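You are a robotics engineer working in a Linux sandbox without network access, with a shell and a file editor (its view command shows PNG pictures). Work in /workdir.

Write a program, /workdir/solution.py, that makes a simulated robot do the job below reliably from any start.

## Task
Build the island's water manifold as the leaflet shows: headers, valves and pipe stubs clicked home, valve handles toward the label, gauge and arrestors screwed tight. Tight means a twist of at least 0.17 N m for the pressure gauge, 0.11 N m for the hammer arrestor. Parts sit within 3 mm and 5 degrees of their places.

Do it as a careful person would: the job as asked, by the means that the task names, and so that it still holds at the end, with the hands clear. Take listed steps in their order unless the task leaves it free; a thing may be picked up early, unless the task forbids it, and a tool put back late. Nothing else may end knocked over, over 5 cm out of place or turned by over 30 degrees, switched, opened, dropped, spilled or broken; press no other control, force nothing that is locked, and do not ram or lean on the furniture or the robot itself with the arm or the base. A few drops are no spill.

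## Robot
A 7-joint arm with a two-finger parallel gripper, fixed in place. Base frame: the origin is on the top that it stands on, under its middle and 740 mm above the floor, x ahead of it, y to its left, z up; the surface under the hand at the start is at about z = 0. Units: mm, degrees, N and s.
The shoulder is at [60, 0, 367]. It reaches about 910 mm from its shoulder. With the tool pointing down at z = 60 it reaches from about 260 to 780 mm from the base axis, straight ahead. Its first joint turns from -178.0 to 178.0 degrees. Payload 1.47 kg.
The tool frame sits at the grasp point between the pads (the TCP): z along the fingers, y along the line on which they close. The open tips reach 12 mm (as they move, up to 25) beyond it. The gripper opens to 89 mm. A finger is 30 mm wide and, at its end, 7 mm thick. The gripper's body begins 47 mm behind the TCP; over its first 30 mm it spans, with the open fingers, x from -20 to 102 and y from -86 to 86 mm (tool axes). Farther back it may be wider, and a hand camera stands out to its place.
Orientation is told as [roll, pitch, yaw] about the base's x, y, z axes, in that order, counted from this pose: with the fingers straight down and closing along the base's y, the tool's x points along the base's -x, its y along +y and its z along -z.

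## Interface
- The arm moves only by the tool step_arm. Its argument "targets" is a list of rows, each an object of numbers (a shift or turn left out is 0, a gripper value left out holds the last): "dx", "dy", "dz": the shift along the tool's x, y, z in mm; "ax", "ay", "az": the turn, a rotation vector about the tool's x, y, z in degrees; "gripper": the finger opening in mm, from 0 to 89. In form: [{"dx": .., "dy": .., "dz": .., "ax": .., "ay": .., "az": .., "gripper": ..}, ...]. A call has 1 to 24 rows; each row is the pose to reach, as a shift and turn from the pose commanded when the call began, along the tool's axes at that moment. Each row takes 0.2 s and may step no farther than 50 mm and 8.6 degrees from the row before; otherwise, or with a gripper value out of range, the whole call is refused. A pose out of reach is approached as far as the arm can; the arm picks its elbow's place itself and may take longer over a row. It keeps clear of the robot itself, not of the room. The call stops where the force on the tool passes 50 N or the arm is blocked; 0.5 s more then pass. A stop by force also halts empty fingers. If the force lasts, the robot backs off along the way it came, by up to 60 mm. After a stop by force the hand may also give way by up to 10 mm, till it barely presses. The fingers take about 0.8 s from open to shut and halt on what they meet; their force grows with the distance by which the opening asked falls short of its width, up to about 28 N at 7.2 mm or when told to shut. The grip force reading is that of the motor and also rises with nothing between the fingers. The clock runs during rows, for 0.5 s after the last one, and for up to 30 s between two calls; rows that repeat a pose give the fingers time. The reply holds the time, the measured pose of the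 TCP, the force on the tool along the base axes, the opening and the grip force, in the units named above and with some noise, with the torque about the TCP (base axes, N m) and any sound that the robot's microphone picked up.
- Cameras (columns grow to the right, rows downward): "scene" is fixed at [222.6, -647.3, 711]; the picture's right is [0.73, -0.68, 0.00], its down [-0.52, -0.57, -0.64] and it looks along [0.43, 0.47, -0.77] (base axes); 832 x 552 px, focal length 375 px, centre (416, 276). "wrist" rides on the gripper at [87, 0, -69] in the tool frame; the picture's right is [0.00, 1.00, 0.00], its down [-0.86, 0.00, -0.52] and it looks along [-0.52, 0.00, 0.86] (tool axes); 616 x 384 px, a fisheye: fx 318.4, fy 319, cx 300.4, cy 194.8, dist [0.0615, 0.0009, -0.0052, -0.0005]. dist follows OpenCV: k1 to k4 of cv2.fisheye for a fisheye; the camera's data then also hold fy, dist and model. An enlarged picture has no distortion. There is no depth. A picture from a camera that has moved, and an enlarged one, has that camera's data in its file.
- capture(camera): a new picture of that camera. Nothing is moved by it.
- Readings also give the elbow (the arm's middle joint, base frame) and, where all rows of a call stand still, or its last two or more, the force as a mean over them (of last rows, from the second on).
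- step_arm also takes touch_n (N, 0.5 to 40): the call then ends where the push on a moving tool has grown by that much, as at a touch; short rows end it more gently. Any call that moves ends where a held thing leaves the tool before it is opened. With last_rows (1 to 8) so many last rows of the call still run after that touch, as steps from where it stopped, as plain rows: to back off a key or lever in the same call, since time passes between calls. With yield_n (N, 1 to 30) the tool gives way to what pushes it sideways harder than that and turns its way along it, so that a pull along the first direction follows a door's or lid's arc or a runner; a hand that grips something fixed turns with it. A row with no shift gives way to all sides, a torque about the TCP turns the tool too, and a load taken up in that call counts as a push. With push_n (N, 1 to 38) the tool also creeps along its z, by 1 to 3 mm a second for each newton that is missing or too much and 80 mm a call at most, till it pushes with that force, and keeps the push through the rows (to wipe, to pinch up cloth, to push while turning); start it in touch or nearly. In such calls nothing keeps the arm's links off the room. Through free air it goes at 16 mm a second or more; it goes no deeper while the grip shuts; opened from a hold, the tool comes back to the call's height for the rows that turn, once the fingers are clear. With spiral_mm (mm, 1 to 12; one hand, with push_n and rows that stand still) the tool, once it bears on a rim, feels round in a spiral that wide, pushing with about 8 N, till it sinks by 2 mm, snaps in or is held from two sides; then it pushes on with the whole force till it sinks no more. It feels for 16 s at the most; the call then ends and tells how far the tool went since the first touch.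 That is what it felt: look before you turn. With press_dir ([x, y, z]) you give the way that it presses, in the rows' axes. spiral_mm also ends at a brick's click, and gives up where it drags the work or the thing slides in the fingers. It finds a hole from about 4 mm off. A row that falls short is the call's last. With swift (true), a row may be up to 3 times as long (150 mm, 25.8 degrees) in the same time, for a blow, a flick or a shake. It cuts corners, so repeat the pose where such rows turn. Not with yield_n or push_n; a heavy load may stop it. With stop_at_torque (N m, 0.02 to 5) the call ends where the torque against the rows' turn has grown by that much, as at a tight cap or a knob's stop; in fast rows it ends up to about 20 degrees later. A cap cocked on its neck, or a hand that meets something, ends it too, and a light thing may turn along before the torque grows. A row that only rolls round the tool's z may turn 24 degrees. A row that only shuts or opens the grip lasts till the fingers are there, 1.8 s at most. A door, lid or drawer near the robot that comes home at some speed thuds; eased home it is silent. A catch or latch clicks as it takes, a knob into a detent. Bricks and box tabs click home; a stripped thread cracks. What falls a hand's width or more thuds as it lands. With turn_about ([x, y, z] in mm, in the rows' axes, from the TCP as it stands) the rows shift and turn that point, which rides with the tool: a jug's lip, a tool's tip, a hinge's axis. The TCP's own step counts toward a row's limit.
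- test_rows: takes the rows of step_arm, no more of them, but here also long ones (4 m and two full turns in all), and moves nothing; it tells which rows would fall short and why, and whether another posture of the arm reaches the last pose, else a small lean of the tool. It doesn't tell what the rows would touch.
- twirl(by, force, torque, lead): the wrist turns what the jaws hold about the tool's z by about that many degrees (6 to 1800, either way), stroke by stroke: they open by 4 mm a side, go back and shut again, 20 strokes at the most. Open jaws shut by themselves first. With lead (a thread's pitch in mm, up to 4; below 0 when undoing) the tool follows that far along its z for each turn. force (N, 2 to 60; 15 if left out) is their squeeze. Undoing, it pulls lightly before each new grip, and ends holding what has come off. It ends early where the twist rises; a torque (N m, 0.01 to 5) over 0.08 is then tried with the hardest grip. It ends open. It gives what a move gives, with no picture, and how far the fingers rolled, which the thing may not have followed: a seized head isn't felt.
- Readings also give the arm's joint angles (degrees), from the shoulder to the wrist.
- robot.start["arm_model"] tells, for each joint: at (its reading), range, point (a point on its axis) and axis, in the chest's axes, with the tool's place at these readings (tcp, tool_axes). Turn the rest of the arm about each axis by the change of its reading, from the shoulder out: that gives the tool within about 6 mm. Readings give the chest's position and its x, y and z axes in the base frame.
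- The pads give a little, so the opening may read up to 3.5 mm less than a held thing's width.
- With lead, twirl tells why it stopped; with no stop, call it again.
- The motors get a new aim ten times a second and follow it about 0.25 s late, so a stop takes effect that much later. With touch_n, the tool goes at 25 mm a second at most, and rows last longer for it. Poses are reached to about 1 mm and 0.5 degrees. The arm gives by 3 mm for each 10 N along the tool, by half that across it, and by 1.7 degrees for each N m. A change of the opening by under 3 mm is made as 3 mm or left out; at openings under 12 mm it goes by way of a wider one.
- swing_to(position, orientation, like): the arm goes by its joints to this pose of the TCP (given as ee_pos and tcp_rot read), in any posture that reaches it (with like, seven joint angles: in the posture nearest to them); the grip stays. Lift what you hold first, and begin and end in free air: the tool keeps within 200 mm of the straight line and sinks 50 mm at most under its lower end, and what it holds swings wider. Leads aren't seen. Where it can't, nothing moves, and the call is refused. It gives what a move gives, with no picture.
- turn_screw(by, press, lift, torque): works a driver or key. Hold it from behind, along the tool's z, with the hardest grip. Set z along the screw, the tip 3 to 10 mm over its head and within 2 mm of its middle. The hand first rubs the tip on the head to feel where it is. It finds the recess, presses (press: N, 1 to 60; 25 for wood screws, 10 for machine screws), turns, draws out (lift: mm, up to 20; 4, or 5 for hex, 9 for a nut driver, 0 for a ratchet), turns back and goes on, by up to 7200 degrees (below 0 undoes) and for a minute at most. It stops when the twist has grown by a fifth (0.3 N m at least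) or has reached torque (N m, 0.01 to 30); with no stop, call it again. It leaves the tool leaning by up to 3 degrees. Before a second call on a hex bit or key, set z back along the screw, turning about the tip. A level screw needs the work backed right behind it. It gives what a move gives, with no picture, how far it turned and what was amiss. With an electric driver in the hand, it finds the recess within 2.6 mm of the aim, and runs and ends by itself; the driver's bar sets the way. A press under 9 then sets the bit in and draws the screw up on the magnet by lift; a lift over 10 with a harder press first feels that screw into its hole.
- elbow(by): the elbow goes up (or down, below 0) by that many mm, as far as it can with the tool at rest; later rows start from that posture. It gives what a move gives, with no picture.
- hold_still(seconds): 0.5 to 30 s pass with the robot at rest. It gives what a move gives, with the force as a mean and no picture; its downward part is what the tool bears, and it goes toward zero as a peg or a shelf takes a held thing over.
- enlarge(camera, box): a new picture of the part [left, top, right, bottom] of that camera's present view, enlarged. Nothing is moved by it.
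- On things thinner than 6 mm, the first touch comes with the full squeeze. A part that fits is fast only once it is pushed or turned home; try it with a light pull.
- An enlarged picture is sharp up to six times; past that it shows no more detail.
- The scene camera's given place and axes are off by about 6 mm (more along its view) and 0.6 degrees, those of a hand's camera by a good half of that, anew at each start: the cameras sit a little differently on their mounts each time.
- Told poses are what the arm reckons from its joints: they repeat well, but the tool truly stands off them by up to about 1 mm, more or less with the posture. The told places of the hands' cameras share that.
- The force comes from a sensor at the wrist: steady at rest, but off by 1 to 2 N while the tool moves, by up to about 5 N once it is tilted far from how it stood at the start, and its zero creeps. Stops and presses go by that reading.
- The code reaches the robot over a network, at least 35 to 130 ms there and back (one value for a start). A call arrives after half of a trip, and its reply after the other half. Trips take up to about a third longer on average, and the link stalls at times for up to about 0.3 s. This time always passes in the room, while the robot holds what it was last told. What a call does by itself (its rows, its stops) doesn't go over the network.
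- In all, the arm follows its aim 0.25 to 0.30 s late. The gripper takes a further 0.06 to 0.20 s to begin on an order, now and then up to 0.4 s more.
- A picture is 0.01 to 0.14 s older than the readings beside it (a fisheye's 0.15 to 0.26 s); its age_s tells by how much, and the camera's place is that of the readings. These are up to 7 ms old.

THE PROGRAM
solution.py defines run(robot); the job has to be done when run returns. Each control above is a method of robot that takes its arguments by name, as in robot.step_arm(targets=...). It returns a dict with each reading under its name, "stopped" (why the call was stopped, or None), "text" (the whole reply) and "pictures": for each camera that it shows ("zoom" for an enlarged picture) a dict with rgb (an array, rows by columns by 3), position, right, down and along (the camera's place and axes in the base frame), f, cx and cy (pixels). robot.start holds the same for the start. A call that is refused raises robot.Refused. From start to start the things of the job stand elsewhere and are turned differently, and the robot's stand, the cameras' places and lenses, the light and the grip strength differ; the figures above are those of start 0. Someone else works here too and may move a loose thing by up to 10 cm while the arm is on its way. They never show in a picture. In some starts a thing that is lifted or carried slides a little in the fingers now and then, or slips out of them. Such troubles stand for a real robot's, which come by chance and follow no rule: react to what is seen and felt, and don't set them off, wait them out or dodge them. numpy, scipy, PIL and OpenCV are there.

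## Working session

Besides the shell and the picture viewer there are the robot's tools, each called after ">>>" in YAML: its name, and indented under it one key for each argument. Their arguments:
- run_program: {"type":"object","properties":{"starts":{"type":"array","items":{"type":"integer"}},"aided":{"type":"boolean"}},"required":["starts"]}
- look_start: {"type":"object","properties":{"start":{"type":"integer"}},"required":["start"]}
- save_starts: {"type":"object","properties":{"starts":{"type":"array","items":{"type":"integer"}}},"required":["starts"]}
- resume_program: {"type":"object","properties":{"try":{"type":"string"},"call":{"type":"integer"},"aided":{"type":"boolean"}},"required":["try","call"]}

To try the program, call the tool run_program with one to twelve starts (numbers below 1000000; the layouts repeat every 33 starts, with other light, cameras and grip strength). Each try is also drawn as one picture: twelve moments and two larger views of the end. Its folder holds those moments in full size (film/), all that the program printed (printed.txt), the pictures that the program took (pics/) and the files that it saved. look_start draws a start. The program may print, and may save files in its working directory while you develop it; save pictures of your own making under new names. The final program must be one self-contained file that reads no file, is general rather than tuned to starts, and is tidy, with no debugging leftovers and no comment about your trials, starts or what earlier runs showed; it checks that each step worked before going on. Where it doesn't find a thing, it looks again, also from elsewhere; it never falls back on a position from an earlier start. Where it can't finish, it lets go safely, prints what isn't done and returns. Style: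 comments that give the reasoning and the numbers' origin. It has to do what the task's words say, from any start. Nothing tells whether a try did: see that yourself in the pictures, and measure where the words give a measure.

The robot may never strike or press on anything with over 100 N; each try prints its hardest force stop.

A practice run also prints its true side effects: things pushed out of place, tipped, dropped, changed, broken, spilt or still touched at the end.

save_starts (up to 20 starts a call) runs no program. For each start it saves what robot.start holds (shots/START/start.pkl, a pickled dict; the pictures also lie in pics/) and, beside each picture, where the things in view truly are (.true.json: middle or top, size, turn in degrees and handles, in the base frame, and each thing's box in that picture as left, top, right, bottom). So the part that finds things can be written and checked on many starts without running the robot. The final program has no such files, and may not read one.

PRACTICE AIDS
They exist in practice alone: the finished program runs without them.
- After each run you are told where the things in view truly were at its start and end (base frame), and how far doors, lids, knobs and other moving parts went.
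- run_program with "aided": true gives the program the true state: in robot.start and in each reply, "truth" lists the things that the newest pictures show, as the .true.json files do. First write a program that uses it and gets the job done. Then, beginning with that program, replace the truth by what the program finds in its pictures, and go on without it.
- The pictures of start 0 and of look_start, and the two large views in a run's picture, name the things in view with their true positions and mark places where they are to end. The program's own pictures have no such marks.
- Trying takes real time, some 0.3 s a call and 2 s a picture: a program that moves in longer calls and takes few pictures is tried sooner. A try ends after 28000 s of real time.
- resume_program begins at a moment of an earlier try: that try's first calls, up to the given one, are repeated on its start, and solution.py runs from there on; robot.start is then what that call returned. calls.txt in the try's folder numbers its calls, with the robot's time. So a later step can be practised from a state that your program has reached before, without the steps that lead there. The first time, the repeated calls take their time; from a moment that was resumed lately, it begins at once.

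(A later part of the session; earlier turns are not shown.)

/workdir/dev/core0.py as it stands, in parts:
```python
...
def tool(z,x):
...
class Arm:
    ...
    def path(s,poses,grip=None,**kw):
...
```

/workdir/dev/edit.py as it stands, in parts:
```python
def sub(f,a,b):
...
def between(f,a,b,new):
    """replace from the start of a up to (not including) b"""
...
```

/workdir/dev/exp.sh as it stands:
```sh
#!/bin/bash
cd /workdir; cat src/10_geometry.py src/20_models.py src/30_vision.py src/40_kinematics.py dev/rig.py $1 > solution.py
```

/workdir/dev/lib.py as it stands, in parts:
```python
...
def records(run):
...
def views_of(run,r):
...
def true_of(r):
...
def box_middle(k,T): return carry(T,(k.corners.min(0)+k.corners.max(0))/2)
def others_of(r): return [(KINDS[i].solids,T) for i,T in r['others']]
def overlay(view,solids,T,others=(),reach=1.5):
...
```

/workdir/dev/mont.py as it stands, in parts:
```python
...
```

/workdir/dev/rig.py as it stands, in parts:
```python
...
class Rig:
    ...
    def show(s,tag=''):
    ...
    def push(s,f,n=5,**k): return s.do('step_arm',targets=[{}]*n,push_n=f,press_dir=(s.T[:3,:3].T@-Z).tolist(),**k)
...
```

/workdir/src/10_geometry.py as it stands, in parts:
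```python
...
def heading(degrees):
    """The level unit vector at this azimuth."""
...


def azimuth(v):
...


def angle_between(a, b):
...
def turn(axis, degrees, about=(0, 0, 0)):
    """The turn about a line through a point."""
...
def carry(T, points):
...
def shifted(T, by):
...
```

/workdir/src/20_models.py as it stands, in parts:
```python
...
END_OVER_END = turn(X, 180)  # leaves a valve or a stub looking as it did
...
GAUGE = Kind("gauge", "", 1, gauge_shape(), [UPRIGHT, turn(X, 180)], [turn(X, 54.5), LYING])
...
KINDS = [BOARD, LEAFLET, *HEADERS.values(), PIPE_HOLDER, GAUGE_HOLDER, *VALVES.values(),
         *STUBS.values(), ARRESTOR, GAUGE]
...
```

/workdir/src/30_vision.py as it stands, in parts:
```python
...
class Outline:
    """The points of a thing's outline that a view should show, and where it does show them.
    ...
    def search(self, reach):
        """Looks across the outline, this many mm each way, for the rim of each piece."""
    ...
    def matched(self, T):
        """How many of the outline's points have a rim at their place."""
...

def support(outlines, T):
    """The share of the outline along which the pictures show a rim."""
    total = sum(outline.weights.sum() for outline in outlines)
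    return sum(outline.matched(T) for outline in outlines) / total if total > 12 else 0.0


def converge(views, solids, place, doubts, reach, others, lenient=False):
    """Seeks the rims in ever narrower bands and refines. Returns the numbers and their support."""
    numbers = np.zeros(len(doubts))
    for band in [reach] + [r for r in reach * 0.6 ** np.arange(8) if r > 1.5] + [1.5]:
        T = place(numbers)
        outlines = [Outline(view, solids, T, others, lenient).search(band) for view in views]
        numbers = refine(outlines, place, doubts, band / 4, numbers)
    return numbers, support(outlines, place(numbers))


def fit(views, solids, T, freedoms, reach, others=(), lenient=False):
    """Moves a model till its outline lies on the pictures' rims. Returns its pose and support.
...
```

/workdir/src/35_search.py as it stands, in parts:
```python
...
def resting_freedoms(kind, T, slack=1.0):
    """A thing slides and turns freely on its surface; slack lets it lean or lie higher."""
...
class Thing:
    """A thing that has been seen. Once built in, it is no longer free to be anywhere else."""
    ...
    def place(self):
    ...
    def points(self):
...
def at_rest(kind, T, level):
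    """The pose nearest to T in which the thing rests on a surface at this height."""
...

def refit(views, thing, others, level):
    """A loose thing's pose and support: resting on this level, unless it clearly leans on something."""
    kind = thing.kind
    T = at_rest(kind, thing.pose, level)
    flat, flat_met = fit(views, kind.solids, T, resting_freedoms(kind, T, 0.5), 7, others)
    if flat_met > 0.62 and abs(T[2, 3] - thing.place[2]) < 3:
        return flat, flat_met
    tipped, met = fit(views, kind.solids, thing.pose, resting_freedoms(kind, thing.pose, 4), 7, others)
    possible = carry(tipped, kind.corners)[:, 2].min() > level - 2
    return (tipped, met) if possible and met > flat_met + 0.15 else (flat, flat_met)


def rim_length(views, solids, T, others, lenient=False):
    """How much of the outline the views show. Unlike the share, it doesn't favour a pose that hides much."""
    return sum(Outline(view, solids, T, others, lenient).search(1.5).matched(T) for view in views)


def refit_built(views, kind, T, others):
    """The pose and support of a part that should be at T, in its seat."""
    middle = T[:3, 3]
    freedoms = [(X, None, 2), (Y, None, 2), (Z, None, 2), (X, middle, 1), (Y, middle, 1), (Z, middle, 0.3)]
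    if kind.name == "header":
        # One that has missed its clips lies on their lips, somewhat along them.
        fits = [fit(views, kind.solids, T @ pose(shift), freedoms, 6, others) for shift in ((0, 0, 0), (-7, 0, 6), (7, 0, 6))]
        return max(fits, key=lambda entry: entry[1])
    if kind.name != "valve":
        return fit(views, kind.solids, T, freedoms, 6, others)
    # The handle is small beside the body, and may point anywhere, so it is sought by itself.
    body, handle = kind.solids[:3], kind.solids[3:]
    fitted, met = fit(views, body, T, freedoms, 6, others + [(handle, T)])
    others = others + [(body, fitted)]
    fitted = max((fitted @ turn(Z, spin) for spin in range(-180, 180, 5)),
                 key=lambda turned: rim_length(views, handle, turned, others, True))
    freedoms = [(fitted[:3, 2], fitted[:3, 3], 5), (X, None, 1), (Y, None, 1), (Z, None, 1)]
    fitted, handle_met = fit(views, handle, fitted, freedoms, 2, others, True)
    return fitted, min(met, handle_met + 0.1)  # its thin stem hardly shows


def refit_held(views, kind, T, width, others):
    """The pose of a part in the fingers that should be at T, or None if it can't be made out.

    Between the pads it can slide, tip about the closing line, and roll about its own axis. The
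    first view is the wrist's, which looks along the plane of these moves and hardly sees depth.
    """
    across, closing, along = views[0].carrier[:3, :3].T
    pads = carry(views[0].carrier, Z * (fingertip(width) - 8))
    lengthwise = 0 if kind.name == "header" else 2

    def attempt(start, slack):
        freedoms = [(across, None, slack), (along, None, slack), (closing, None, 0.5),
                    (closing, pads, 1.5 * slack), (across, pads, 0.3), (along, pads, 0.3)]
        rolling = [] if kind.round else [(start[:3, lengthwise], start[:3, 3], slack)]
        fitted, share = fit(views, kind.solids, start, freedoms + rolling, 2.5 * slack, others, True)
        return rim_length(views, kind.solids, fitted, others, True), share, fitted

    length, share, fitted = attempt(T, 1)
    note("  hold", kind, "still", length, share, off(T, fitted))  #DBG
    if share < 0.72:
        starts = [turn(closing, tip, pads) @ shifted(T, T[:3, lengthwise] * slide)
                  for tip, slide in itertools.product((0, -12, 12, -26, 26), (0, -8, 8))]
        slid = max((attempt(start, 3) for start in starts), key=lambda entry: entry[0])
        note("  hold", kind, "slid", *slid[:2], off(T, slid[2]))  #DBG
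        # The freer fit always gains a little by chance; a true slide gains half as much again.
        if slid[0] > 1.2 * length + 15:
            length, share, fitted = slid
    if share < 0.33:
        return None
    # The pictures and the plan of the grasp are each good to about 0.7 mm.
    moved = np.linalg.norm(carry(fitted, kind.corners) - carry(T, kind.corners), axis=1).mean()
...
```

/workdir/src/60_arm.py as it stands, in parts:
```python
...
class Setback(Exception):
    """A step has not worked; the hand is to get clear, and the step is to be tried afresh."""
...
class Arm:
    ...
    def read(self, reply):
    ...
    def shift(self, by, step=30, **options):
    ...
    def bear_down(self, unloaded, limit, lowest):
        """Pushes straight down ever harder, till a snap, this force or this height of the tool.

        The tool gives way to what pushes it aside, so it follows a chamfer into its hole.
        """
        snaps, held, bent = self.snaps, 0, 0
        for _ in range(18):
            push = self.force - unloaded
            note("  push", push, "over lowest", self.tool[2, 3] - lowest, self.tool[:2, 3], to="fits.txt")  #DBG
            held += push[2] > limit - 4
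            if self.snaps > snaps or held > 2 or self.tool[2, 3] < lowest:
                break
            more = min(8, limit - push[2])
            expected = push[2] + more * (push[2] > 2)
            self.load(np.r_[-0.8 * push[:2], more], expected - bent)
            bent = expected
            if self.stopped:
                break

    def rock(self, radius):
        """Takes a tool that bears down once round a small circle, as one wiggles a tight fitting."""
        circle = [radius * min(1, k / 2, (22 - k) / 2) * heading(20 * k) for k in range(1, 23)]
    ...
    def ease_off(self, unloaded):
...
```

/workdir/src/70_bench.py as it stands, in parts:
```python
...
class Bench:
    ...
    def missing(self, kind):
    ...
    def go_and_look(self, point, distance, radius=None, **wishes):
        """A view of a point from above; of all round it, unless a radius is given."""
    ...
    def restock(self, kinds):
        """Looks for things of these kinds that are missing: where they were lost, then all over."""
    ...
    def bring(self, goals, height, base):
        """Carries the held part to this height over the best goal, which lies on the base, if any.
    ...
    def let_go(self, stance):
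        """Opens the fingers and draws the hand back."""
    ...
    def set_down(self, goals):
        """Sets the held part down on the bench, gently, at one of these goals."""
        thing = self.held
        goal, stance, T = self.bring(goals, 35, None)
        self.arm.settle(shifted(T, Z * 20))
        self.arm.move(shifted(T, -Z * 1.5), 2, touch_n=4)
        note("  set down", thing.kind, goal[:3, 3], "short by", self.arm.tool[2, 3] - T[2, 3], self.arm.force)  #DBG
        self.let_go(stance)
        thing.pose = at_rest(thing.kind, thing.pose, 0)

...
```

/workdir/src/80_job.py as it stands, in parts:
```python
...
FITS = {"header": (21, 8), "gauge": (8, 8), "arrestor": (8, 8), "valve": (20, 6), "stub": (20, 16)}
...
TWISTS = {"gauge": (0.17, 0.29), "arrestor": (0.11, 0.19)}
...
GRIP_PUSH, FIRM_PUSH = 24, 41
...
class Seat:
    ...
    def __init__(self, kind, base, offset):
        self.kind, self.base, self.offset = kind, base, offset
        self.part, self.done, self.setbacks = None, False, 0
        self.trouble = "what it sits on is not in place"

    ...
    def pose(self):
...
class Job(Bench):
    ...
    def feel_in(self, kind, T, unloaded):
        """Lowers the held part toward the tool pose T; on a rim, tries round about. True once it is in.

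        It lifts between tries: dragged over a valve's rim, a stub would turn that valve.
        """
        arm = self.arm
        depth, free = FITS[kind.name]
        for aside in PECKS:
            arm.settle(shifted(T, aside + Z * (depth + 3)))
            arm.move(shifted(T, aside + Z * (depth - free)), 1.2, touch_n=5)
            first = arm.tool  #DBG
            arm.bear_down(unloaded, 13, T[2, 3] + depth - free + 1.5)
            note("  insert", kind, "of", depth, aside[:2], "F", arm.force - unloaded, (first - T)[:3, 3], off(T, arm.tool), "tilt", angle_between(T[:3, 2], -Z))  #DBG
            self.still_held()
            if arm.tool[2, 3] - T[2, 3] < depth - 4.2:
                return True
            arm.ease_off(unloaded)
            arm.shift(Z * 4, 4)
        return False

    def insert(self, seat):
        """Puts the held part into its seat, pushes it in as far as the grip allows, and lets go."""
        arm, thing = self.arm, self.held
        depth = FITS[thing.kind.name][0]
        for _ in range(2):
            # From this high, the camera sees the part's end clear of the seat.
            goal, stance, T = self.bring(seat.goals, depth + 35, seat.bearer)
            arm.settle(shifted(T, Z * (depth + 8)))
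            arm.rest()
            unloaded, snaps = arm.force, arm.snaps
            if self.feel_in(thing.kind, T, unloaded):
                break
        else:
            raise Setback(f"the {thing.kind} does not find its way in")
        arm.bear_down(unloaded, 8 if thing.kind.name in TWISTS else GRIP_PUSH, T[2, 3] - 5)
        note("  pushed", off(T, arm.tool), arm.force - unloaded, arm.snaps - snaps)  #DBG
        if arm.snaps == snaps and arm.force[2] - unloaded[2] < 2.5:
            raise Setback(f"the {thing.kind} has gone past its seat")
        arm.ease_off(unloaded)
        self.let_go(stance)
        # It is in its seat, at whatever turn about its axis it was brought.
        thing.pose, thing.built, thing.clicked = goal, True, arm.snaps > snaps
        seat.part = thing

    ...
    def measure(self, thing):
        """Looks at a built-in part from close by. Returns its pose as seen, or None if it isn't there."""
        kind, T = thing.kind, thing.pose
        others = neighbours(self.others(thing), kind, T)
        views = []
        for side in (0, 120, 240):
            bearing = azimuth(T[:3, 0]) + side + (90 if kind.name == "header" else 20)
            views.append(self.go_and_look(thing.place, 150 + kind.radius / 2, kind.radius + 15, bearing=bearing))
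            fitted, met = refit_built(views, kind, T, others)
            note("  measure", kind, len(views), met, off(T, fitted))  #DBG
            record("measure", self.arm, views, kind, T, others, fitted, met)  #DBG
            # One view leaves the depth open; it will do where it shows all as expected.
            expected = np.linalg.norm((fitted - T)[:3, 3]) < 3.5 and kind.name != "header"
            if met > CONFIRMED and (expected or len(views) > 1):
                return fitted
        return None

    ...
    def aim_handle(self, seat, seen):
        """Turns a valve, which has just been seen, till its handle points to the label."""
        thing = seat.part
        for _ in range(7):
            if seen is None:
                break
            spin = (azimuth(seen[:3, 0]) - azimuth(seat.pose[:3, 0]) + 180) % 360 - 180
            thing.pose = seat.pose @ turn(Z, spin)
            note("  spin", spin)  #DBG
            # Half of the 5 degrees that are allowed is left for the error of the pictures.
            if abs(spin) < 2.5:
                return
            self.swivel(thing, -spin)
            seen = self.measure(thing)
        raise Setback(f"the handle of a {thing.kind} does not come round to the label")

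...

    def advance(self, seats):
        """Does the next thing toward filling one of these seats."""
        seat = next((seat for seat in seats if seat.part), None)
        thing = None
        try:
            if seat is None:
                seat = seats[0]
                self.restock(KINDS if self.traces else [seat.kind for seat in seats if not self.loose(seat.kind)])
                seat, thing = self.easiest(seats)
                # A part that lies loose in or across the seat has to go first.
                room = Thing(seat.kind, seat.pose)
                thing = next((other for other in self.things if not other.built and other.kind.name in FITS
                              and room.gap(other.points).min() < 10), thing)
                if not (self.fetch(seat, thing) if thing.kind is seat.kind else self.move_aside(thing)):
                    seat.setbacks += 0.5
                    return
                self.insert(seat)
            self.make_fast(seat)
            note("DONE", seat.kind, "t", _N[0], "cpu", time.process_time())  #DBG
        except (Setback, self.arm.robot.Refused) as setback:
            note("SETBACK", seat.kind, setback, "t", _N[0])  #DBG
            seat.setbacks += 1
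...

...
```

```bash
cd /workdir && export OMP_NUM_THREADS=1 OPENBLAS_NUM_THREADS=1 && cat > /tmp/q.py <<'E'
from lib import *
ims=[]
for run in ['034_start1','034_start3','034_start12','034_start17','034_start4','034_start9']:
  for r in records(run):
    k=KINDS[r['kind']]
    if r['tag']=='hold' and k is GAUGE:
        t=true_of(r); c=np.array(t['centre'])
        print(run,r['t'],'w',r['width'],'nom',box_middle(k,r['T'])-c,'fit',box_middle(k,r['fitted'])-c,'true tilt',t['tilt'],'fit',angle_between(r['fitted'][:3,2],Z).round(1), 'tool tilt',angle_between(r['tool'][:3,2],-Z).round())
        if run=='034_start1' and 500<r['t']<570 or run=='034_start1' and r['t']>700:
            for v in views_of(run,r): ims.append(cv2.resize(overlay(v,k.solids,r['fitted'],others_of(r)),(400,400)))
while len(ims)%4: ims.append(0*ims[0])
Image.fromarray(np.vstack([np.hstack(ims[i:i+4]) for i in range(0,len(ims),4)])).save('/tmp/a.png')
E
dev/py /tmp/q.py; awk '/t 669.60/{p=1} p{print} /DONE gauge/{exit}' runs/034_start1/log.txt | grep -v -e candidate -e '   !' -e stroke | cut -c1-170
```

```text
034_start1 479.0 w 49.9 nom [-0.1  0.5  0.1] fit [-0.3  0.6  0.2] true tilt 90 fit 90.2 tool tilt 40.0
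034_start1 523.4 w 48.4 nom [12.5  6.7  0.6] fit [12.5  6.9  0.5] true tilt 0 fit 0.2 tool tilt 50.0
034_start1 599.4 w 48.4 nom [12.5  6.9 -0.1] fit [12.6  7.1 -0.1] true tilt 1 fit 0.2 tool tilt 50.0
034_start1 680.8 w 48.4 nom [-6.7 11.   1.7] fit [-4.   7.3  3.2] true tilt 3 fit 12.6 tool tilt 50.0
034_start1 695.5 w 48.4 nom [ 0.2  1.8 12.3] fit [-0.2  0.3  3.9] true tilt 77 fit 82.7 tool tilt 28.0
034_start1 740.5 w 48.4 nom [1.1 0.  1.5] fit [0.9 0.1 1.7] true tilt 0 fit 1.0 tool tilt 65.0
034_start3 347.9 w 50.0 nom [ 1.   0.2 -0.1] fit [ 1.   0.3 -0. ] true tilt 2 fit 0.9 tool tilt 35.0
034_start12 437.8 w 49.6 nom [-0.6 -0.8  0.2] fit [-1.  -0.4  0.3] true tilt 90 fit 89.6 tool tilt 43.0
034_start12 485.3 w 48.4 nom [4.5 2.7 3.2] fit [3.4 2.2 2.2] true tilt 4 fit 1.3 tool tilt 50.0
034_start17 460.0 w 50.0 nom [0.8 0.1 0.4] fit [0.5 0.4 0.8] true tilt 1 fit 0.2 tool tilt 35.0
034_start4 375.7 w 50.0 nom [ 0.3 -0.4 -0.1] fit [ 0.2 -0.3 -0. ] true tilt 1 fit 1.7 tool tilt 35.0
034_start9 474.5 w 48.8 nom [-1.  -0.6  0.6] fit [-0.9 -0.9  0.6] true tilt 0 fit 0.1 tool tilt 35.0
SETBACK gauge the gauge does not find its way in t 669.60
  hold gauge still 90.16 0.48 d=[ 0.1 -0.3 -0.1] r=[-0.7 -0.4  0. ]
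  hold gauge slid 144.66 0.56 d=[ 2.6 -3.7  1.5] r=[10.7  6.3  0. ]
  hold gauge still 71.33 0.42 d=[-0.4 -1.  -0.8] r=[ 1.  0. -0.]
  hold gauge slid 112.09 0.65 d=[-0.4 -1.6 -8.3] r=[ 7.3  0.  -0.1]
  set down gauge [524.7 260.4  25.4] short by 1.69 [-1.   0.8 -0.4]
plan gauge [524.4 264.6  25.4] 1.45 t 714.60
  pick gauge [524.1 263.4  29.4] alone d=[-0.3 -1.   2.7] r=[-3.2  0.6  0.4] both d=[-0.2 -1.2  4. ] r=[-2.8  3.   0.3]
  gripped 48.40 of 50.80 aim [ 0.2 -0.3  0.3] F [-0.6  0.7 -0. ] tilt 25.40 open 57
  sight blue header 0.70 d=[ 1.2  0.6 -0.1] r=[0. 0. 0.]
  hold gauge still 128.96 0.61 d=[-0.4  0.2  0.3] r=[ 0.8 -1.4 -0. ]
  hold gauge slid 137.45 0.63 d=[ 1.7  1.8 -0.5] r=[ 1.  -1.8  0. ]
  insert gauge of 8 [0. 0.] F [ 0.7  0.9 12.1] [ 0.5 -0.3  5.4] d=[ 0.3 -0.9  1.8] r=[-0.  -0.1 -0.3] tilt 65.83
  pushed d=[ 0.3 -1.   1.8] r=[-0.  -0.1 -0.2] [1.1 0.7 8. ] 0
  measure gauge 1 0.81 d=[-0.6  0.6 -2.1] r=[-0.9 -0.6 -0. ]
  turning gauge 150 [ 112.  -21.  -72.  166.  134.  -29. -142.]
DONE gauge t 864.60 cpu 131.02
```

View /tmp/a.png

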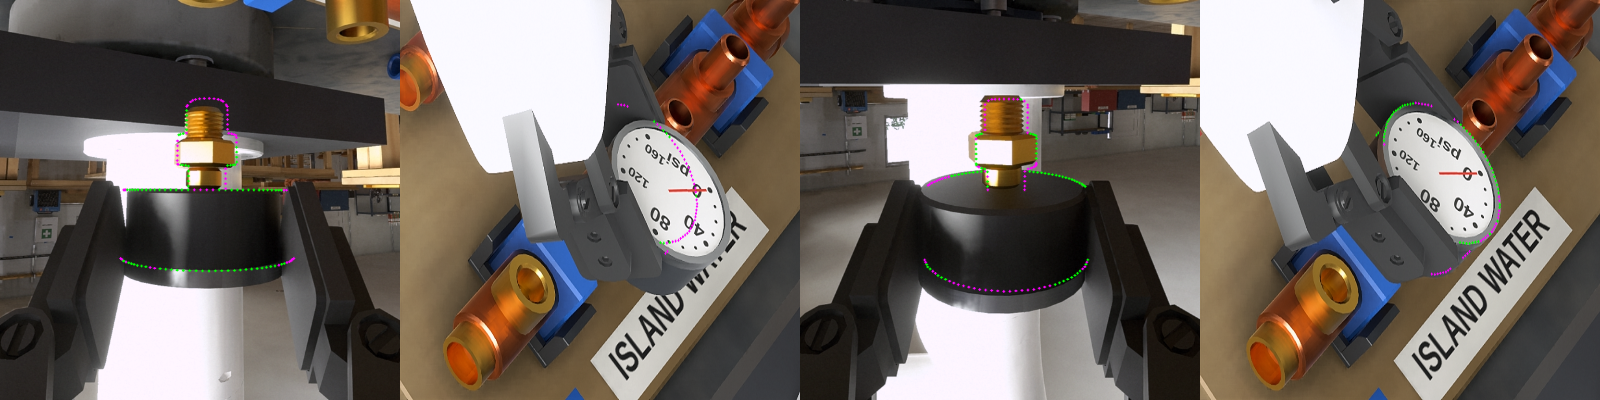

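```bash
cd /workdir && grep -A7 -E '^12(09|1[0-3])\.' runs/034_start17/trace.txt | head -9 | cut -c1-200; cat > /tmp/q.py <<'E'
import glob,re,numpy as np
# valve push profiles: height over home (lowest+5) against force
for f in sorted(glob.glob('/workdir/runs/034_*/log.txt')):
    out=[]
    L=open(f).read().split('\n')
    for i,l in enumerate(L):
        if l.startswith('  pushed'):
            j=i
            while not L[j].startswith('  insert'): j-=1
            if 'valve' in L[j]:
                m=re.findall(r'\[([^\]]*)\]',l); d=np.array(m[0].split(),float); F=np.array(m[2].split(),float)
                out.append(f"{d[2]:.1f}/{F[2]:.0f}/{l[-1]}")
    print(f[14:28],' '.join(out))
E
python3 /tmp/q.py; grep -n push runs/034_start1/fits.txt | awk -F'over lowest' '{print $1,$2}' | sed -n '1,400p' | grep -B12 -m1 -E 'push \[ ?0.8 +-3.2 +22.3' | cut -c1-90
```

```text
1210.30 step_arm 8 {'touch_n': 6} [ 151.7 -368.7   64. ] e [-0.5 -0.5 -0.7] F [-0.1 -0.8  0.2] M [ 8. -3. -9.] w 32.00 q [-50  41  -8 115 -32  67 145] 
1213.50 step_arm 13 {'touch_n': 5} [ 152.1 -363.7   39.1] e [-0.4 -1.   5.9] F [-0.2 -0.3  1.7] M [ 13.  -2. -10.] w 32.00 q [-50  44  -8 114 -32  65 146] {'stopped': 'stopped in row 13: the force on 
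1217.00 step_arm 12 {'touch_n': 15} [ 151.7 -375.7  108.1] e [0.3 0.4 0.1] F [-0.3 -0.9  0.2] M [ 10.  -5. -12.] w 32.00 q [-49  35  -9 116 -31  71 142] 
1218.90 step_arm 1  [ 151.9 -375.7  107.8] e [ 0.5  0.4 -0.2] F [-0.1 -0.8  0.3] M [  9.  -4. -10.] w 88.80 q [-49  35  -9 116 -31  71 142] 
1220.00 swing_to   [ 150.7 -375.1  166.2] e [-0.4  0.   0.5] F [-0.2 -0.8  0.5] M [ 7. -6. -9.] w 88.80 q [-47  27 -10 117 -30  77 138] 
1221.40 swing_to   [ 154.6 -357.3  127.8] e [ 0.1 -0.2 -0.3] F [-0.1 -0.6  0.1] M [ 9. -3. -5.] w 88.80 q [-64  15   2 136 -37  51 147] 
1222.50 hold_still   [ 154.6 -357.2  127.7] e [ 0.1 -0.1 -0.4] F [-0.1 -0.8  0.3] M [11. -5. -6.] w 88.80 q [-64  15   2 137 -37  51 148] 
1227.00 swing_to   [ 154.  -356.8  178.7] e [-0.2 -0.2  0.2] F [ 0.2 -0.6  0.2] M [ 9.  0. -6.] w 88.80 q [-64   7   2 137 -33  57 143] 
1228.70 swing_to   [  92.3 -356.   103.9] e [ 0.3 -0.3 -0.1] F [-0.2 -1.4  0.7] M [18. -3. -1.] w 88.80 q [-82   9  -2 152   2  19  97] 
034_start1/log 4.2/22/0 1.2/13/1 4.8/23/0 0.0/22/0 5.3/22/0
034_start12/lo 0.6/11/1 3.9/23/0 -0.1/14/1 2.9/21/0 0.3/10/1
034_start17/lo 6.3/22/0 4.8/23/0 2.6/10/1 4.9/22/0 0.3/12/1
034_start3/log -0.3/13/1 6.7/24/0 4.9/21/0 4.9/21/0 4.6/22/0
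034_start4/log 1.7/10/1 5.4/23/0 0.6/11/1 6.0/22/0 0.5/10/1
034_start9/log 1.8/12/1 4.7/22/0 1.4/10/1 5.6/23/0 5.2/22/0
276:  push [ 1.2 -2.2 -0. ]   13.61 [ 213.7 -201.4]
277:  push [-0.9 -1.   0.4]   12.51 [ 213.8 -201. ]
278:  push [ 0.8 -0.7  0.8]   10.71 [ 213.4 -200.5]
279:  push [-1.4 -1.9  1. ]   9.71 [ 213.7 -200.3]
280:  push [ 1.3 -1.7  4.8]   8.51 [ 213.3 -200.4]
281:  push [ 1.7 -3.2  7. ]   8.51 [ 213.2 -200.4]
282:  push [ 0.5 -3.9 13.8]   8.41 [ 213.3 -200.4]
283:  push [ 0.1 -4.5 11.4]   6.91 [ 213.4 -200.7]
284:  push [ 0.  -4.  13.9]   6.81 [ 213.4 -200.7]
285:  push [-0.2 -3.8 17.1]   5.61 [ 213.4 -200.8]
286:  push [ 0.4 -3.  20.9]   5.41 [ 213.3 -201.2]
287:  push [ 0.4 -2.8 20.8]   5.41 [ 213.3 -201.2]
288:  push [ 0.8 -3.2 22.3]   5.01 [ 213.3 -202.4]
```

```bash
cd /workdir && cat > /tmp/q.py <<'E'
import glob,re,numpy as np
for f in sorted(glob.glob('/workdir/runs/03[34]_*/fits.txt')):
    seqs=[];cur=None
    for l in open(f):
        if l.startswith('  push'):
            m=re.match(r'  push \[([^\]]*)\] over lowest (\S+)',l); F=float(m[1].split()[2]); z=float(m[2])
            if cur is None or z>cur[-1][1]+4: cur=[]; seqs.append(cur)
            cur.append((F,z))
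        else: cur=None
    out=[]
    for s in seqs:
        if 17.5<s[0][1]<21 and s[0][0]<4:
            t=[z for F,z in s if F>4]
            out.append(f"{(t[0] if t else s[-1][1])-5:.0f}>{s[-1][1]-5:.0f}@{max(F for F,z in s):.0f}")
    print(f[14:26],' '.join(out))
E
python3 /tmp/q.py
```

```text
033_start1/f 1>-0@18 2>-1@27 14>-1@23 11>-1@22 12>3@24 1>-2@46 1>-3@43
033_start12/ 4>-2@23 2>-2@22 14>-1@21 13>-1@22 13>4@22 12>1@18 2>-2@40
033_start17/ 6>-0@25 15>-1@24 13>-1@25 12>3@14
033_start3/f 1>1@17 4>-2@26 11>-1@23 12>-2@23 1>-2@42 1>-2@42 13>-2@22
033_start5/f 1>-2@24 2>-1@23 11>1@14 12>-2@24 13>-2@26 11>-1@20 12>1@18
033_start7/f 1>-1@32 1>-0@14 11>-1@22 12>2@16 12>2@19 12>2@22 11>-2@24
034_start1/f 1>0@19 2>-1@25 12>-2@22 11>1@19 12>-2@23 4>-2@42 11>-2@26
034_start12/ 1>0@23 2>-0@22 11>1@14 12>4@23 12>-0@20 11>3@21 11>0@16
034_start17/ 2>-1@25 2>-1@26 14>-1@22 13>3@25 11>3@14 12>-1@23 12>0@21
034_start3/f 1>0@19 1>-2@28 11>-0@21 12>-2@24 11>-2@24 13>2@26 13>-2@22
034_start4/f 2>0@18 2>-1@30 12>2@17 13>-1@26 12>1@18 12>0@22 12>0@17
034_start9/f 2>-0@27 2>1@22 12>2@13 13>-1@22 12>1@22 13>-1@27 12>3@25
```

```bash
cd /workdir && export OMP_NUM_THREADS=1 OPENBLAS_NUM_THREADS=1 && cat > /tmp/q.py <<'E'
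from lib import *
for run in sys.argv[1:]:
    out=[]
    for r in records(run):
        k=KINDS[r['kind']]
        if r['tag']!='measure' or k.name!='valve': continue
        V=views_of(run,r); T=r['fitted']; O=others_of(r); body,handle=k.solids[:3],k.solids[3:]
        ob=[Outline(v,body,T,O+[(handle,T)]).search(1.5) for v in V]
        oh=[Outline(v,handle,T,O+[(body,T)],True).search(1.5) for v in V]
        os_=[Outline(v,handle[1:],T,O+[(body+handle[:1],T)]).search(1.5) for v in V]
        t=true_of(r); c=np.array(t['centre']); e=np.linalg.norm((box_middle(k,T)-c)[:2])
        s=f"{support(ob,T):.2f}/{support(oh,T):.2f}/{support(os_,T):.2f}({sum(o.weights.sum() for o in os_):.0f})"+('!'*(e>4))
        if not out or s!=out[-1]: out.append(s)
    print(run[4:],' '.join(out[:22]))
E
(dev/py /tmp/q.py 034_start1 034_start3 034_start12 > /tmp/o1 & dev/py /tmp/q.py 034_start17 034_start4 034_start9 > /tmp/o2; wait); cat /tmp/o1 /tmp/o2
```

```text
Traceback (most recent call last):
  File "/tmp/q.py", line 12, in <module>
    s=f"{support(ob,T):.2f}/{support(oh,T):.2f}/{support(os_,T):.2f}({sum(o.weights.sum() for o in os_):.0f})"+('!'*(e>4))
                                                                                                                ~~~^^~~~~
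TypeError: can't multiply sequence by non-int of type 'numpy.bool'
Traceback (most recent call last):
  File "/tmp/q.py", line 12, in <module>
    s=f"{support(ob,T):.2f}/{support(oh,T):.2f}/{support(os_,T):.2f}({sum(o.weights.sum() for o in os_):.0f})"+('!'*(e>4))
                                                                                                                ~~~^^~~~~
TypeError: can't multiply sequence by non-int of type 'numpy.bool'
```

```bash
cd /workdir && export OMP_NUM_THREADS=1 OPENBLAS_NUM_THREADS=1 && sed -i "s/'!'\*(e>4)/'!'*int(e>4)/" /tmp/q.py; (dev/py /tmp/q.py 034_start1 034_start3 034_start12 > /tmp/o1 & dev/py /tmp/q.py 034_start17 034_start4 034_start9 > /tmp/o2; wait); cat /tmp/o1 /tmp/o2
```

```text
start1 0.70/0.86/0.86(42) 0.69/0.95/0.94(41) 0.78/0.66/0.79(33) 0.69/0.97/1.00(43) 0.82/0.88/0.91(31) 0.72/0.39/0.36(30)! 0.83/0.48/0.00(11) 0.00/0.87/0.91(42) 0.00/0.87/0.91(85) 0.00/0.87/0.93(130) 0.00/0.89/0.93(43) 0.00/0.88/0.93(87) 0.00/0.87/0.93(130) 0.00/0.86/0.89(43) 0.00/0.86/0.89(87) 0.00/0.85/0.89(130) 0.00/0.87/0.93(43) 0.00/0.87/0.93(87) 0.00/0.87/0.93(130) 0.00/0.94/0.93(43) 0.00/0.93/0.93(87) 0.00/0.93/0.93(130)
start3 0.83/0.67/0.78(34) 0.82/0.68/0.81(38) 0.74/0.90/0.96(38) 0.70/0.91/0.87(43) 0.86/0.68/0.84(38) 0.82/0.84/0.92(39) 0.69/0.98/1.00(42) 0.65/0.97/1.00(42) 0.79/0.58/0.87(14) 0.72/0.73/0.83(35) 0.55/0.81/0.79(42) 0.68/0.72/0.77(39) 0.79/0.72/0.84(38) 0.82/0.71/0.87(38) 0.67/0.91/0.98(43) 0.69/0.90/0.98(40)
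start12 0.74/0.97/1.00(42) 0.85/0.79/0.92(38) 0.70/0.92/0.97(43) 0.87/0.89/0.95(38) 0.88/0.71/0.87(38) 0.82/0.76/0.87(39) 0.58/0.97/1.00(42) 0.82/0.46/0.85(13) 0.78/0.84/0.94(37) 0.53/0.95/0.96(42) 0.48/0.90/0.95(72) 0.75/0.80/0.86(42) 0.80/0.76/0.87(39) 0.85/0.70/0.86(37) 0.61/0.86/0.90(43) 0.51/0.95/0.98(42)
start17 0.81/0.67/0.80(34) 0.80/0.65/0.80(34) 0.83/0.60/0.92(14) 0.73/0.85/0.97(34) 0.86/0.84/0.90(39) 0.65/0.97/0.98(42) 0.66/0.77/0.78(42) 0.78/0.48/0.92(13) 0.77/0.81/0.89(38) 0.61/0.87/0.92(36) 0.77/0.94/1.00(42) 0.66/0.72/0.72(39) 0.68/0.90/0.96(37) 0.61/0.92/1.00(43) 0.63/0.94/1.00(43)
start4 0.81/0.69/0.76(34) 0.83/0.68/0.84(37) 0.77/0.80/0.89(34) 0.83/0.50/0.00(12) 0.88/0.76/0.89(38) 0.87/0.79/0.92(38) 0.83/0.58/0.66(15) 0.65/0.98/1.00(42) 0.79/0.75/0.92(38) 0.80/0.44/0.00(12) 0.78/0.86/0.95(38) 0.52/0.92/1.00(43) 0.74/0.90/1.00(42) 0.70/0.80/0.80(44) 0.65/0.88/0.93(37) 0.60/0.91/1.00(43) 0.57/0.89/0.98(43)
start9 0.80/0.68/0.82(33) 0.80/0.69/0.83(34) 0.84/0.72/0.84(38) 0.84/0.76/0.84(38) 0.84/0.54/0.67(17) 0.88/0.77/0.89(37) 0.81/0.72/0.80(34) 0.72/0.84/0.96(36) 0.69/0.98/1.00(42) 0.80/0.73/0.86(37) 0.86/0.45/0.69(15) 0.77/0.74/0.82(34) 0.63/0.92/0.98(36) 0.81/0.94/1.00(43) 0.75/0.72/0.76(42) 0.71/0.89/0.97(36) 0.65/0.93/0.99(43) 0.56/0.88/0.93(42)
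```

```bash
cd /workdir && cat > /tmp/e.py <<'E'
import sys; sys.path.insert(0,'dev')
from edit import *
f='30_vision.py'
between(f,"def support(outlines, T):","def converge(",'''def support(outlines, T, least=16):
    """The share of the outline along which the pictures show a rim. Under so many points prove little."""
    return sum(outline.matched(T) for outline in outlines) / max(least, sum(outline.weights.sum() for outline in outlines))


''')
f='35_search.py'
between(f,"def refit(views, thing, others, level):","def refit_held(",'''def rim_length(views, solids, T, others, lenient=False):
    """How much of the outline the views show. Unlike the share, it doesn't favour a pose that hides much."""
    return sum(Outline(view, solids, T, others, lenient).search(1.5).matched(T) for view in views)


def seek_handle(views, kind, T, freedoms, others):
    """A valve's pose, with the handle sought by itself: it is small beside the body, and may point anywhere."""
    body, handle = kind.solids[:3], kind.solids[3:]
    T = fit(views, body, T, freedoms, 6, others + [(handle, T)])[0]
    spins = range(0, 360, 5 if abs(T[2, 2]) > 0.9 else 180)
    poses = [T @ turn(Z, spin) if abs(T[2, 2]) > 0.9 else turn(Z, spin, T[:3, 3]) @ T for spin in spins]
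    lengths = [rim_length(views, handle, turned, others + [(body, T)], True) for turned in poses]
    # Where the handle is hidden, chance decides; so it takes a clear gain to overrule what was thought.
    return poses[np.argmax(lengths) if max(lengths) > 1.1 * lengths[0] + 8 else 0]


def refit(views, thing, others, level):
    """A loose thing's pose and support: resting on this level, unless it clearly leans on something."""
    kind, start = thing.kind, thing.pose
    if kind.name == "valve":
        start = seek_handle(views, kind, start, resting_freedoms(kind, start, 0.5), others)
    T = at_rest(kind, start, level)
    flat, flat_met = fit(views, kind.solids, T, resting_freedoms(kind, T, 0.5), 7, others)
    if flat_met > 0.62 and abs(T[2, 3] - thing.place[2]) < 3:
        return flat, flat_met
    tipped, met = fit(views, kind.solids, start, resting_freedoms(kind, start, 4), 7, others)
    above_bench = carry(tipped, kind.corners)[:, 2].min() > level - 2
    return (tipped, met) if above_bench and met > flat_met + 0.15 else (flat, flat_met)


def refit_built(views, kind, T, others):
    """The pose and support of a part that should be at T, in its seat."""
    middle = T[:3, 3]
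    freedoms = [(X, None, 2), (Y, None, 2), (Z, None, 2), (X, middle, 1), (Y, middle, 1), (Z, middle, 0.3)]
    if kind.name == "header":
        # One that has missed its clips lies on their lips, somewhat along them.
        starts = [T @ pose(shift) for shift in ((0, 0, 0), (-7, 0, 6), (7, 0, 6))]
        return max((fit(views, kind.solids, start, freedoms, 6, others) for start in starts), key=lambda entry: entry[1])
    if kind.name != "valve":
        return fit(views, kind.solids, T, freedoms, 6, others)
    T = seek_handle(views, kind, T, freedoms, others)
    others = others + [(kind.solids[:3], T)]
    freedoms = [(T[:3, 2], T[:3, 3], 5), (X, None, 1), (Y, None, 1), (Z, None, 1)]
    T = fit(views, kind.solids[3:], T, freedoms, 2.5, others, True)[0]
    # The handle's bar is the proof, as a stub may hide the body. In full view it has some 40 points.
    return T, support([Outline(view, kind.solids[4:], T, others).search(1.5) for view in views], T, 35)


''')
sub(f,'''        starts = [turn(closing, tip, pads) @ shifted(T, T[:3, lengthwise] * slide)
                  for tip, slide in itertools.product((0, -12, 12, -26, 26), (0, -8, 8))]
''','''        ahead, aside = T[:3, lengthwise], np.cross(closing, T[:3, lengthwise])
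        starts = [turn(closing, tip, pads) @ shifted(T, ahead * slide)
                  for tip, slide in itertools.product((0, -12, 12, -26, 26), (0, -8, 8))]
        starts += [shifted(T, np.array([ahead, aside]).T @ heading(bearing)[:2] * slide)
                   for slide, step in ((7, 60), (14, 45)) for bearing in range(90, 450, step)]
''')
f='60_arm.py'
sub(f,'''        The tool gives way to what pushes it aside, so it follows a chamfer into its hole.
        """
        snaps, held, bent = self.snaps, 0, 0
''','''        The tool gives way to what pushes it aside, so it follows a chamfer into its hole. Returns
        the height at which it first met resistance.
        """
        snaps, held, bent, met = self.snaps, 0, 0, lowest
''')
sub(f,'''            held += push[2] > limit - 4
''','''            held += push[2] > limit - 4
            met = max(met, self.tool[2, 3]) if push[2] > 4 else met
''')
sub(f,'''            if self.stopped:
                break

    def rock''','''            if self.stopped:
                break
        return met

    def rock''')
f='70_bench.py'
sub(f,'''        thing = self.held
        goal, stance, T = self.bring(goals, 35, None)
''','''        thing = self.held
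        # If it has slid in the grip, the fingers may reach the bench first; it then drops the last bit.
        goals = [(cost + drop / 2, shifted(T, Z * drop)) for cost, T in goals for drop in (0, 3, 9)]
        goal, stance, T = self.bring(goals, 35, None)
''')
f='80_job.py'
sub(f,'''        arm.bear_down(unloaded, 8 if thing.kind.name in TWISTS else GRIP_PUSH, T[2, 3] - 5)
''','''        met = arm.bear_down(unloaded, 8 if thing.kind.name in TWISTS else GRIP_PUSH, T[2, 3] - 5)
''')
sub(f,'''        arm.ease_off(unloaded)
        self.let_go(stance)
''','''        arm.ease_off(unloaded)
        # A valve's gripping end resists for the last 11 to 15 mm; its other end slides on freely.
        if thing.kind.name == "valve" and arm.snaps == snaps and met < T[2, 3] + 7:
            arm.shift(Z * depth, 3, touch_n=15)
            if not arm.stopped:
                self.hold = self.hold @ END_OVER_END
                raise Setback(f"the {thing.kind} is upside down")
        self.let_go(stance)
''')
sub(f,'''        views = []
        for side in (0, 120, 240):
            bearing = azimuth(T[:3, 0]) + side + (90 if kind.name == "header" else 20)
            views.append(self.go_and_look(thing.place, 150 + kind.radius / 2, kind.radius + 15, bearing=bearing))
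''','''        views = []
        for look in range(3):
            # Each look is from elsewhere, and after a mishap all of them are.
            bearing = azimuth(T[:3, 0]) + (90 if kind.name == "header" else 20) + 120 * look + 50 * thing.mishaps
            distance = 150 + kind.radius / 2 + 35 * ((look + thing.mishaps) % 3)
            views.append(self.go_and_look(thing.place, distance, kind.radius + 15, bearing=bearing))
''')
sub(f,'''            if seen is None:
                break
            spin =''','''            if seen is None:
                thing.mishaps += 1
                raise Setback(f"the handle of a {thing.kind} can't be made out")
            spin =''')
sub(f,'''    def advance(self, seats):
        """Does the next thing toward filling one of these seats."""
        seat = next((seat for seat in seats if seat.part), None)
        thing = None
        try:
            if seat is None:
                seat = seats[0]
                self.restock(''','''    def reclaim(self, seat):
        """Looks whether a part that has got lost is in its seat after all, or lies on it."""
        thing = Thing(seat.kind, shifted(seat.pose, Z * 6 * (seat.setbacks // 2 % 3)))
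        thing.mishaps = int(seat.setbacks)
        self.things.append(thing)  # the hand keeps clear of it meanwhile
        try:
            seen = self.measure(thing)
        finally:
            self.things.remove(thing)
        if seen is not None:
            self.things.append(thing)
            thing.pose, thing.built = seen, np.linalg.norm((seen - seat.pose)[:2, 3]) < 3
            if thing.built:
                seat.part, thing.pose = thing, pose(seat.pose[:3, 3], seen[:3, :3] if thing.kind.two_ended else seat.pose[:3, :3])

    def advance(self, seats):
        """Does the next thing toward filling one of these seats."""
        seat, thing = seats[0], None
        try:
            for seat in seats:
                if seat.tried and not seat.part and self.missing(seat.kind):
                    self.reclaim(seat)
            seat = next((seat for seat in seats if seat.part), seats[0])
            if not seat.part:
                self.restock(''')
sub(f,'''        depth = FITS[thing.kind.name][0]
        for _ in range(2):''','''        depth, seat.tried = FITS[thing.kind.name][0], True
        for _ in range(2):''')
sub(f,"self.part, self.done, self.setbacks = None, False, 0","self.part, self.tried, self.done, self.setbacks = None, False, False, 0")
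E
python3 /tmp/e.py && python3 dev/build.py && export OMP_NUM_THREADS=1 OPENBLAS_NUM_THREADS=1 && cat > /tmp/q.py <<'E'
from lib import *
import lib,time
lib.note=lambda *a,**k:None
for run in sys.argv[1:]:
    for r in records(run):
        k=KINDS[r['kind']]; t=true_of(r)
        if t is None: continue
        c=np.array(t['centre'])
        if r['tag']=='hold':
            F=refit_held(views_of(run,r),k,r['T'],r['width'],others_of(r))
            a=np.linalg.norm(box_middle(k,r['T'])-c); b=99 if F is None else np.linalg.norm(box_middle(k,F)-c)
            if a>3 or b>3: print(run[4:],r['t'],'hold',k,f"nom {a:.1f} old {np.linalg.norm(box_middle(k,r['fitted'])-c):.1f} new {b:.1f}")
        if r['tag']=='measure' and k.name=='valve' and not 1850<r['t']<1950:
            F,m=refit_built(views_of(run,r),k,r['T'],others_of(r)); d=angle_between(F[:3,0],r['fitted'][:3,0])
            if d>1.5 or m<0.62: print(run[4:],r['t'],'measure',k,f"met {m:.2f} vs old {d:.1f} truth {t.get('turn',t.get('yaw'))} new {azimuth(F[:3,0]):.1f}")
        if r['tag']=='confirm' and k.name=='valve':
            th=Thing(k,r['T']); F,m=refit(views_of(run,r),th,others_of(r),0); d=angle_between(F[:3,0],r['fitted'][:3,0])
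            if d>8 or m<r['met']-.1: print(run[4:],r['t'],'confirm',k,r['T'][:3,3].round(),f"met {m:.2f} old {r['met']:.2f} turn {d:.0f}")
E
(dev/py /tmp/q.py 034_start1 034_start3 034_start12 > /tmp/o1 2>&1 & dev/py /tmp/q.py 034_start17 034_start4 034_start9 > /tmp/o2 2>&1; wait); cat /tmp/o1 /tmp/o2
```

```text
2531 lines
start1 214.9 hold blue header nom 3.1 old 2.3 new 2.3
start1 523.4 hold gauge nom 14.3 old 14.3 new 4.2
start1 599.4 hold gauge nom 14.3 old 14.5 new 3.9
start1 680.8 hold gauge nom 13.0 old 8.9 new 3.5
start1 695.5 hold gauge nom 12.4 old 4.0 new 1.7
start1 1345.9 confirm blue valve [ 312. -377.   13.] met 0.87 old 0.77 turn 175
start1 1350.5 confirm blue valve [ 312. -377.   13.] met 0.83 old 0.75 turn 174
start1 1350.5 confirm blue valve [ 312. -377.   13.] met 0.85 old 0.76 turn 175
start1 1374.0 hold blue valve nom 14.7 old 15.2 new 15.2
start1 1501.2 measure blue valve met 0.26 vs old 9.5 truth -112.0 new 179.1
start1 1597.0 measure red valve met 0.29 vs old 0.1 truth -90.0 new 179.2
start1 1600.7 confirm blue valve [ 214. -185.   94.] met 0.97 old 0.51 turn 164
start1 1613.3 confirm blue valve [ 214. -185.   94.] met 0.80 old 0.56 turn 177
start1 1613.3 confirm blue valve [ 214. -184.   92.] met 0.88 old 0.57 turn 177
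start1 1623.0 confirm blue valve [ 214. -185.   92.] met 0.97 old 0.58 turn 174
start1 1636.2 confirm blue valve [ 215. -185.   93.] met 0.73 old 0.66 turn 160
start1 1636.2 confirm blue valve [ 214. -184.   92.] met 0.84 old 0.64 turn 155
start1 1645.8 confirm blue valve [ 214. -185.   92.] met 0.96 old 0.58 turn 172
start1 1658.1 confirm blue valve [ 214. -185.   93.] met 0.81 old 0.74 turn 154
start1 1658.1 confirm blue valve [ 214. -184.   92.] met 0.85 old 0.68 turn 152
start1 1667.7 confirm blue valve [ 214. -185.   92.] met 0.96 old 0.58 turn 172
start1 1695.7 confirm blue valve [ 214. -185.   93.] met 0.89 old 0.50 turn 178
start1 2339.2 measure red valve met 0.28 vs old 0.1 truth -90.0 new 179.2
start3 1128.1 hold blue stub nom 1.5 old 7.3 new 6.8
start3 1749.9 measure blue valve met 0.33 vs old 0.0 truth -91.0 new 177.7
start12 485.3 hold gauge nom 6.1 old 4.7 new 3.2
start12 1497.2 measure blue valve met 0.30 vs old 0.0 truth -89.0 new 179.7
start17 1194.6 measure blue valve met 0.37 vs old 0.0 truth -89.0 new 179.6
start17 1256.3 hold red valve nom 1.2 old 4.8 new 4.8
start17 1819.0 measure blue valve met 0.35 vs old 0.1 truth -89.0 new -179.9
start4 1147.6 measure blue valve met 0.29 vs old 2.7 truth -90.0 new 179.1
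start4 1294.8 measure red valve met 0.36 vs old 0.1 truth -90.0 new 179.9
start4 1597.9 measure blue valve met 0.31 vs old 0.0 truth -90.0 new 179.4
start9 1233.7 measure blue valve met 0.24 vs old 2.7 truth -86.0 new -178.3
start9 1844.0 measure blue valve met 0.33 vs old 0.0 truth -90.0 new 178.9
```

```bash
cd /workdir && export OMP_NUM_THREADS=1 OPENBLAS_NUM_THREADS=1 && cat > /tmp/q.py <<'E'
from lib import *
import lib
ims=[]
for run,tt in (('034_start1',523.4),('034_start12',485.3),('034_start3',1128.1),('034_start17',1256.3)):
    r=[r for r in records(run) if r['tag']=='hold' and r['t']==tt][0]; k=KINDS[r['kind']]; c=np.array(true_of(r)['centre'])
    lib.note=lambda *a,**k:print(*a)
    V=views_of(run,r); F=refit_held(V,k,r['T'],r['width'],others_of(r)); print('  err',box_middle(k,F)-c,'tilt',angle_between(F[:3,2],Z),true_of(r)['tilt'],'drift',r['drift'])
    for v in V: ims.append(cv2.resize(overlay(v,k.solids,F,others_of(r)),(400,400)))
Image.fromarray(np.vstack([np.hstack(ims[i:i+4]) for i in range(0,len(ims),4)])).save('/tmp/a.png')
E
dev/py /tmp/q.py | cut -c1-160
```

```text
  hold gauge still 79.0630841156763 0.4454324142909451 d=[-0.   0.2 -0.4] r=[-0.1  0.2 -0. ]
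  hold gauge slid 172.2159150002915 0.6789732400185526 d=[-9.1 -4.5  0.4] r=[ 1.6 -2.8 -0. ]
  err [3.4 2.3 1.1] tilt 3.1075506079367328 0 drift [ 1.3  0.6 -0.1]
  hold gauge still 105.9047858160411 0.47966598250060516 d=[-1.5 -0.6 -1.5] r=[-0.8  1.4  0. ]
  hold gauge slid 151.41205084006089 0.6456645889204512 d=[-4.5 -2.5  0. ] r=[-2.1  3.7  0. ]
  err [-0.1  0.2  3.2] tilt 4.478019353674586 4 drift [ 0.8 -0.4  0.1]
  hold blue stub still 116.9017453331461 0.5898552511910495 d=[0.  1.7 0.1] r=[ 0.9 -0.1  0. ]
  hold blue stub slid 185.19734143975234 0.8098514100395778 d=[1.5 6.7 3.5] r=[-2.5  0.2 -0. ]
  err [2.1 5.4 3.5] tilt 2.4351715739561524 0 drift [0. 0. 0.]
  hold red valve still 106.7624855944699 0.5745884134109714 d=[-1.   0.9  0.5] r=[-0.3  0.4 -0.3]
  hold red valve slid 153.58853430579845 0.803578435949253 d=[-5.1 -1.5 -2.4] r=[-0.3  1.7 -0.3]
  err [-4.2 -1.1 -2. ] tilt 88.09516417065045 90 drift [0. 0. 0.]
```

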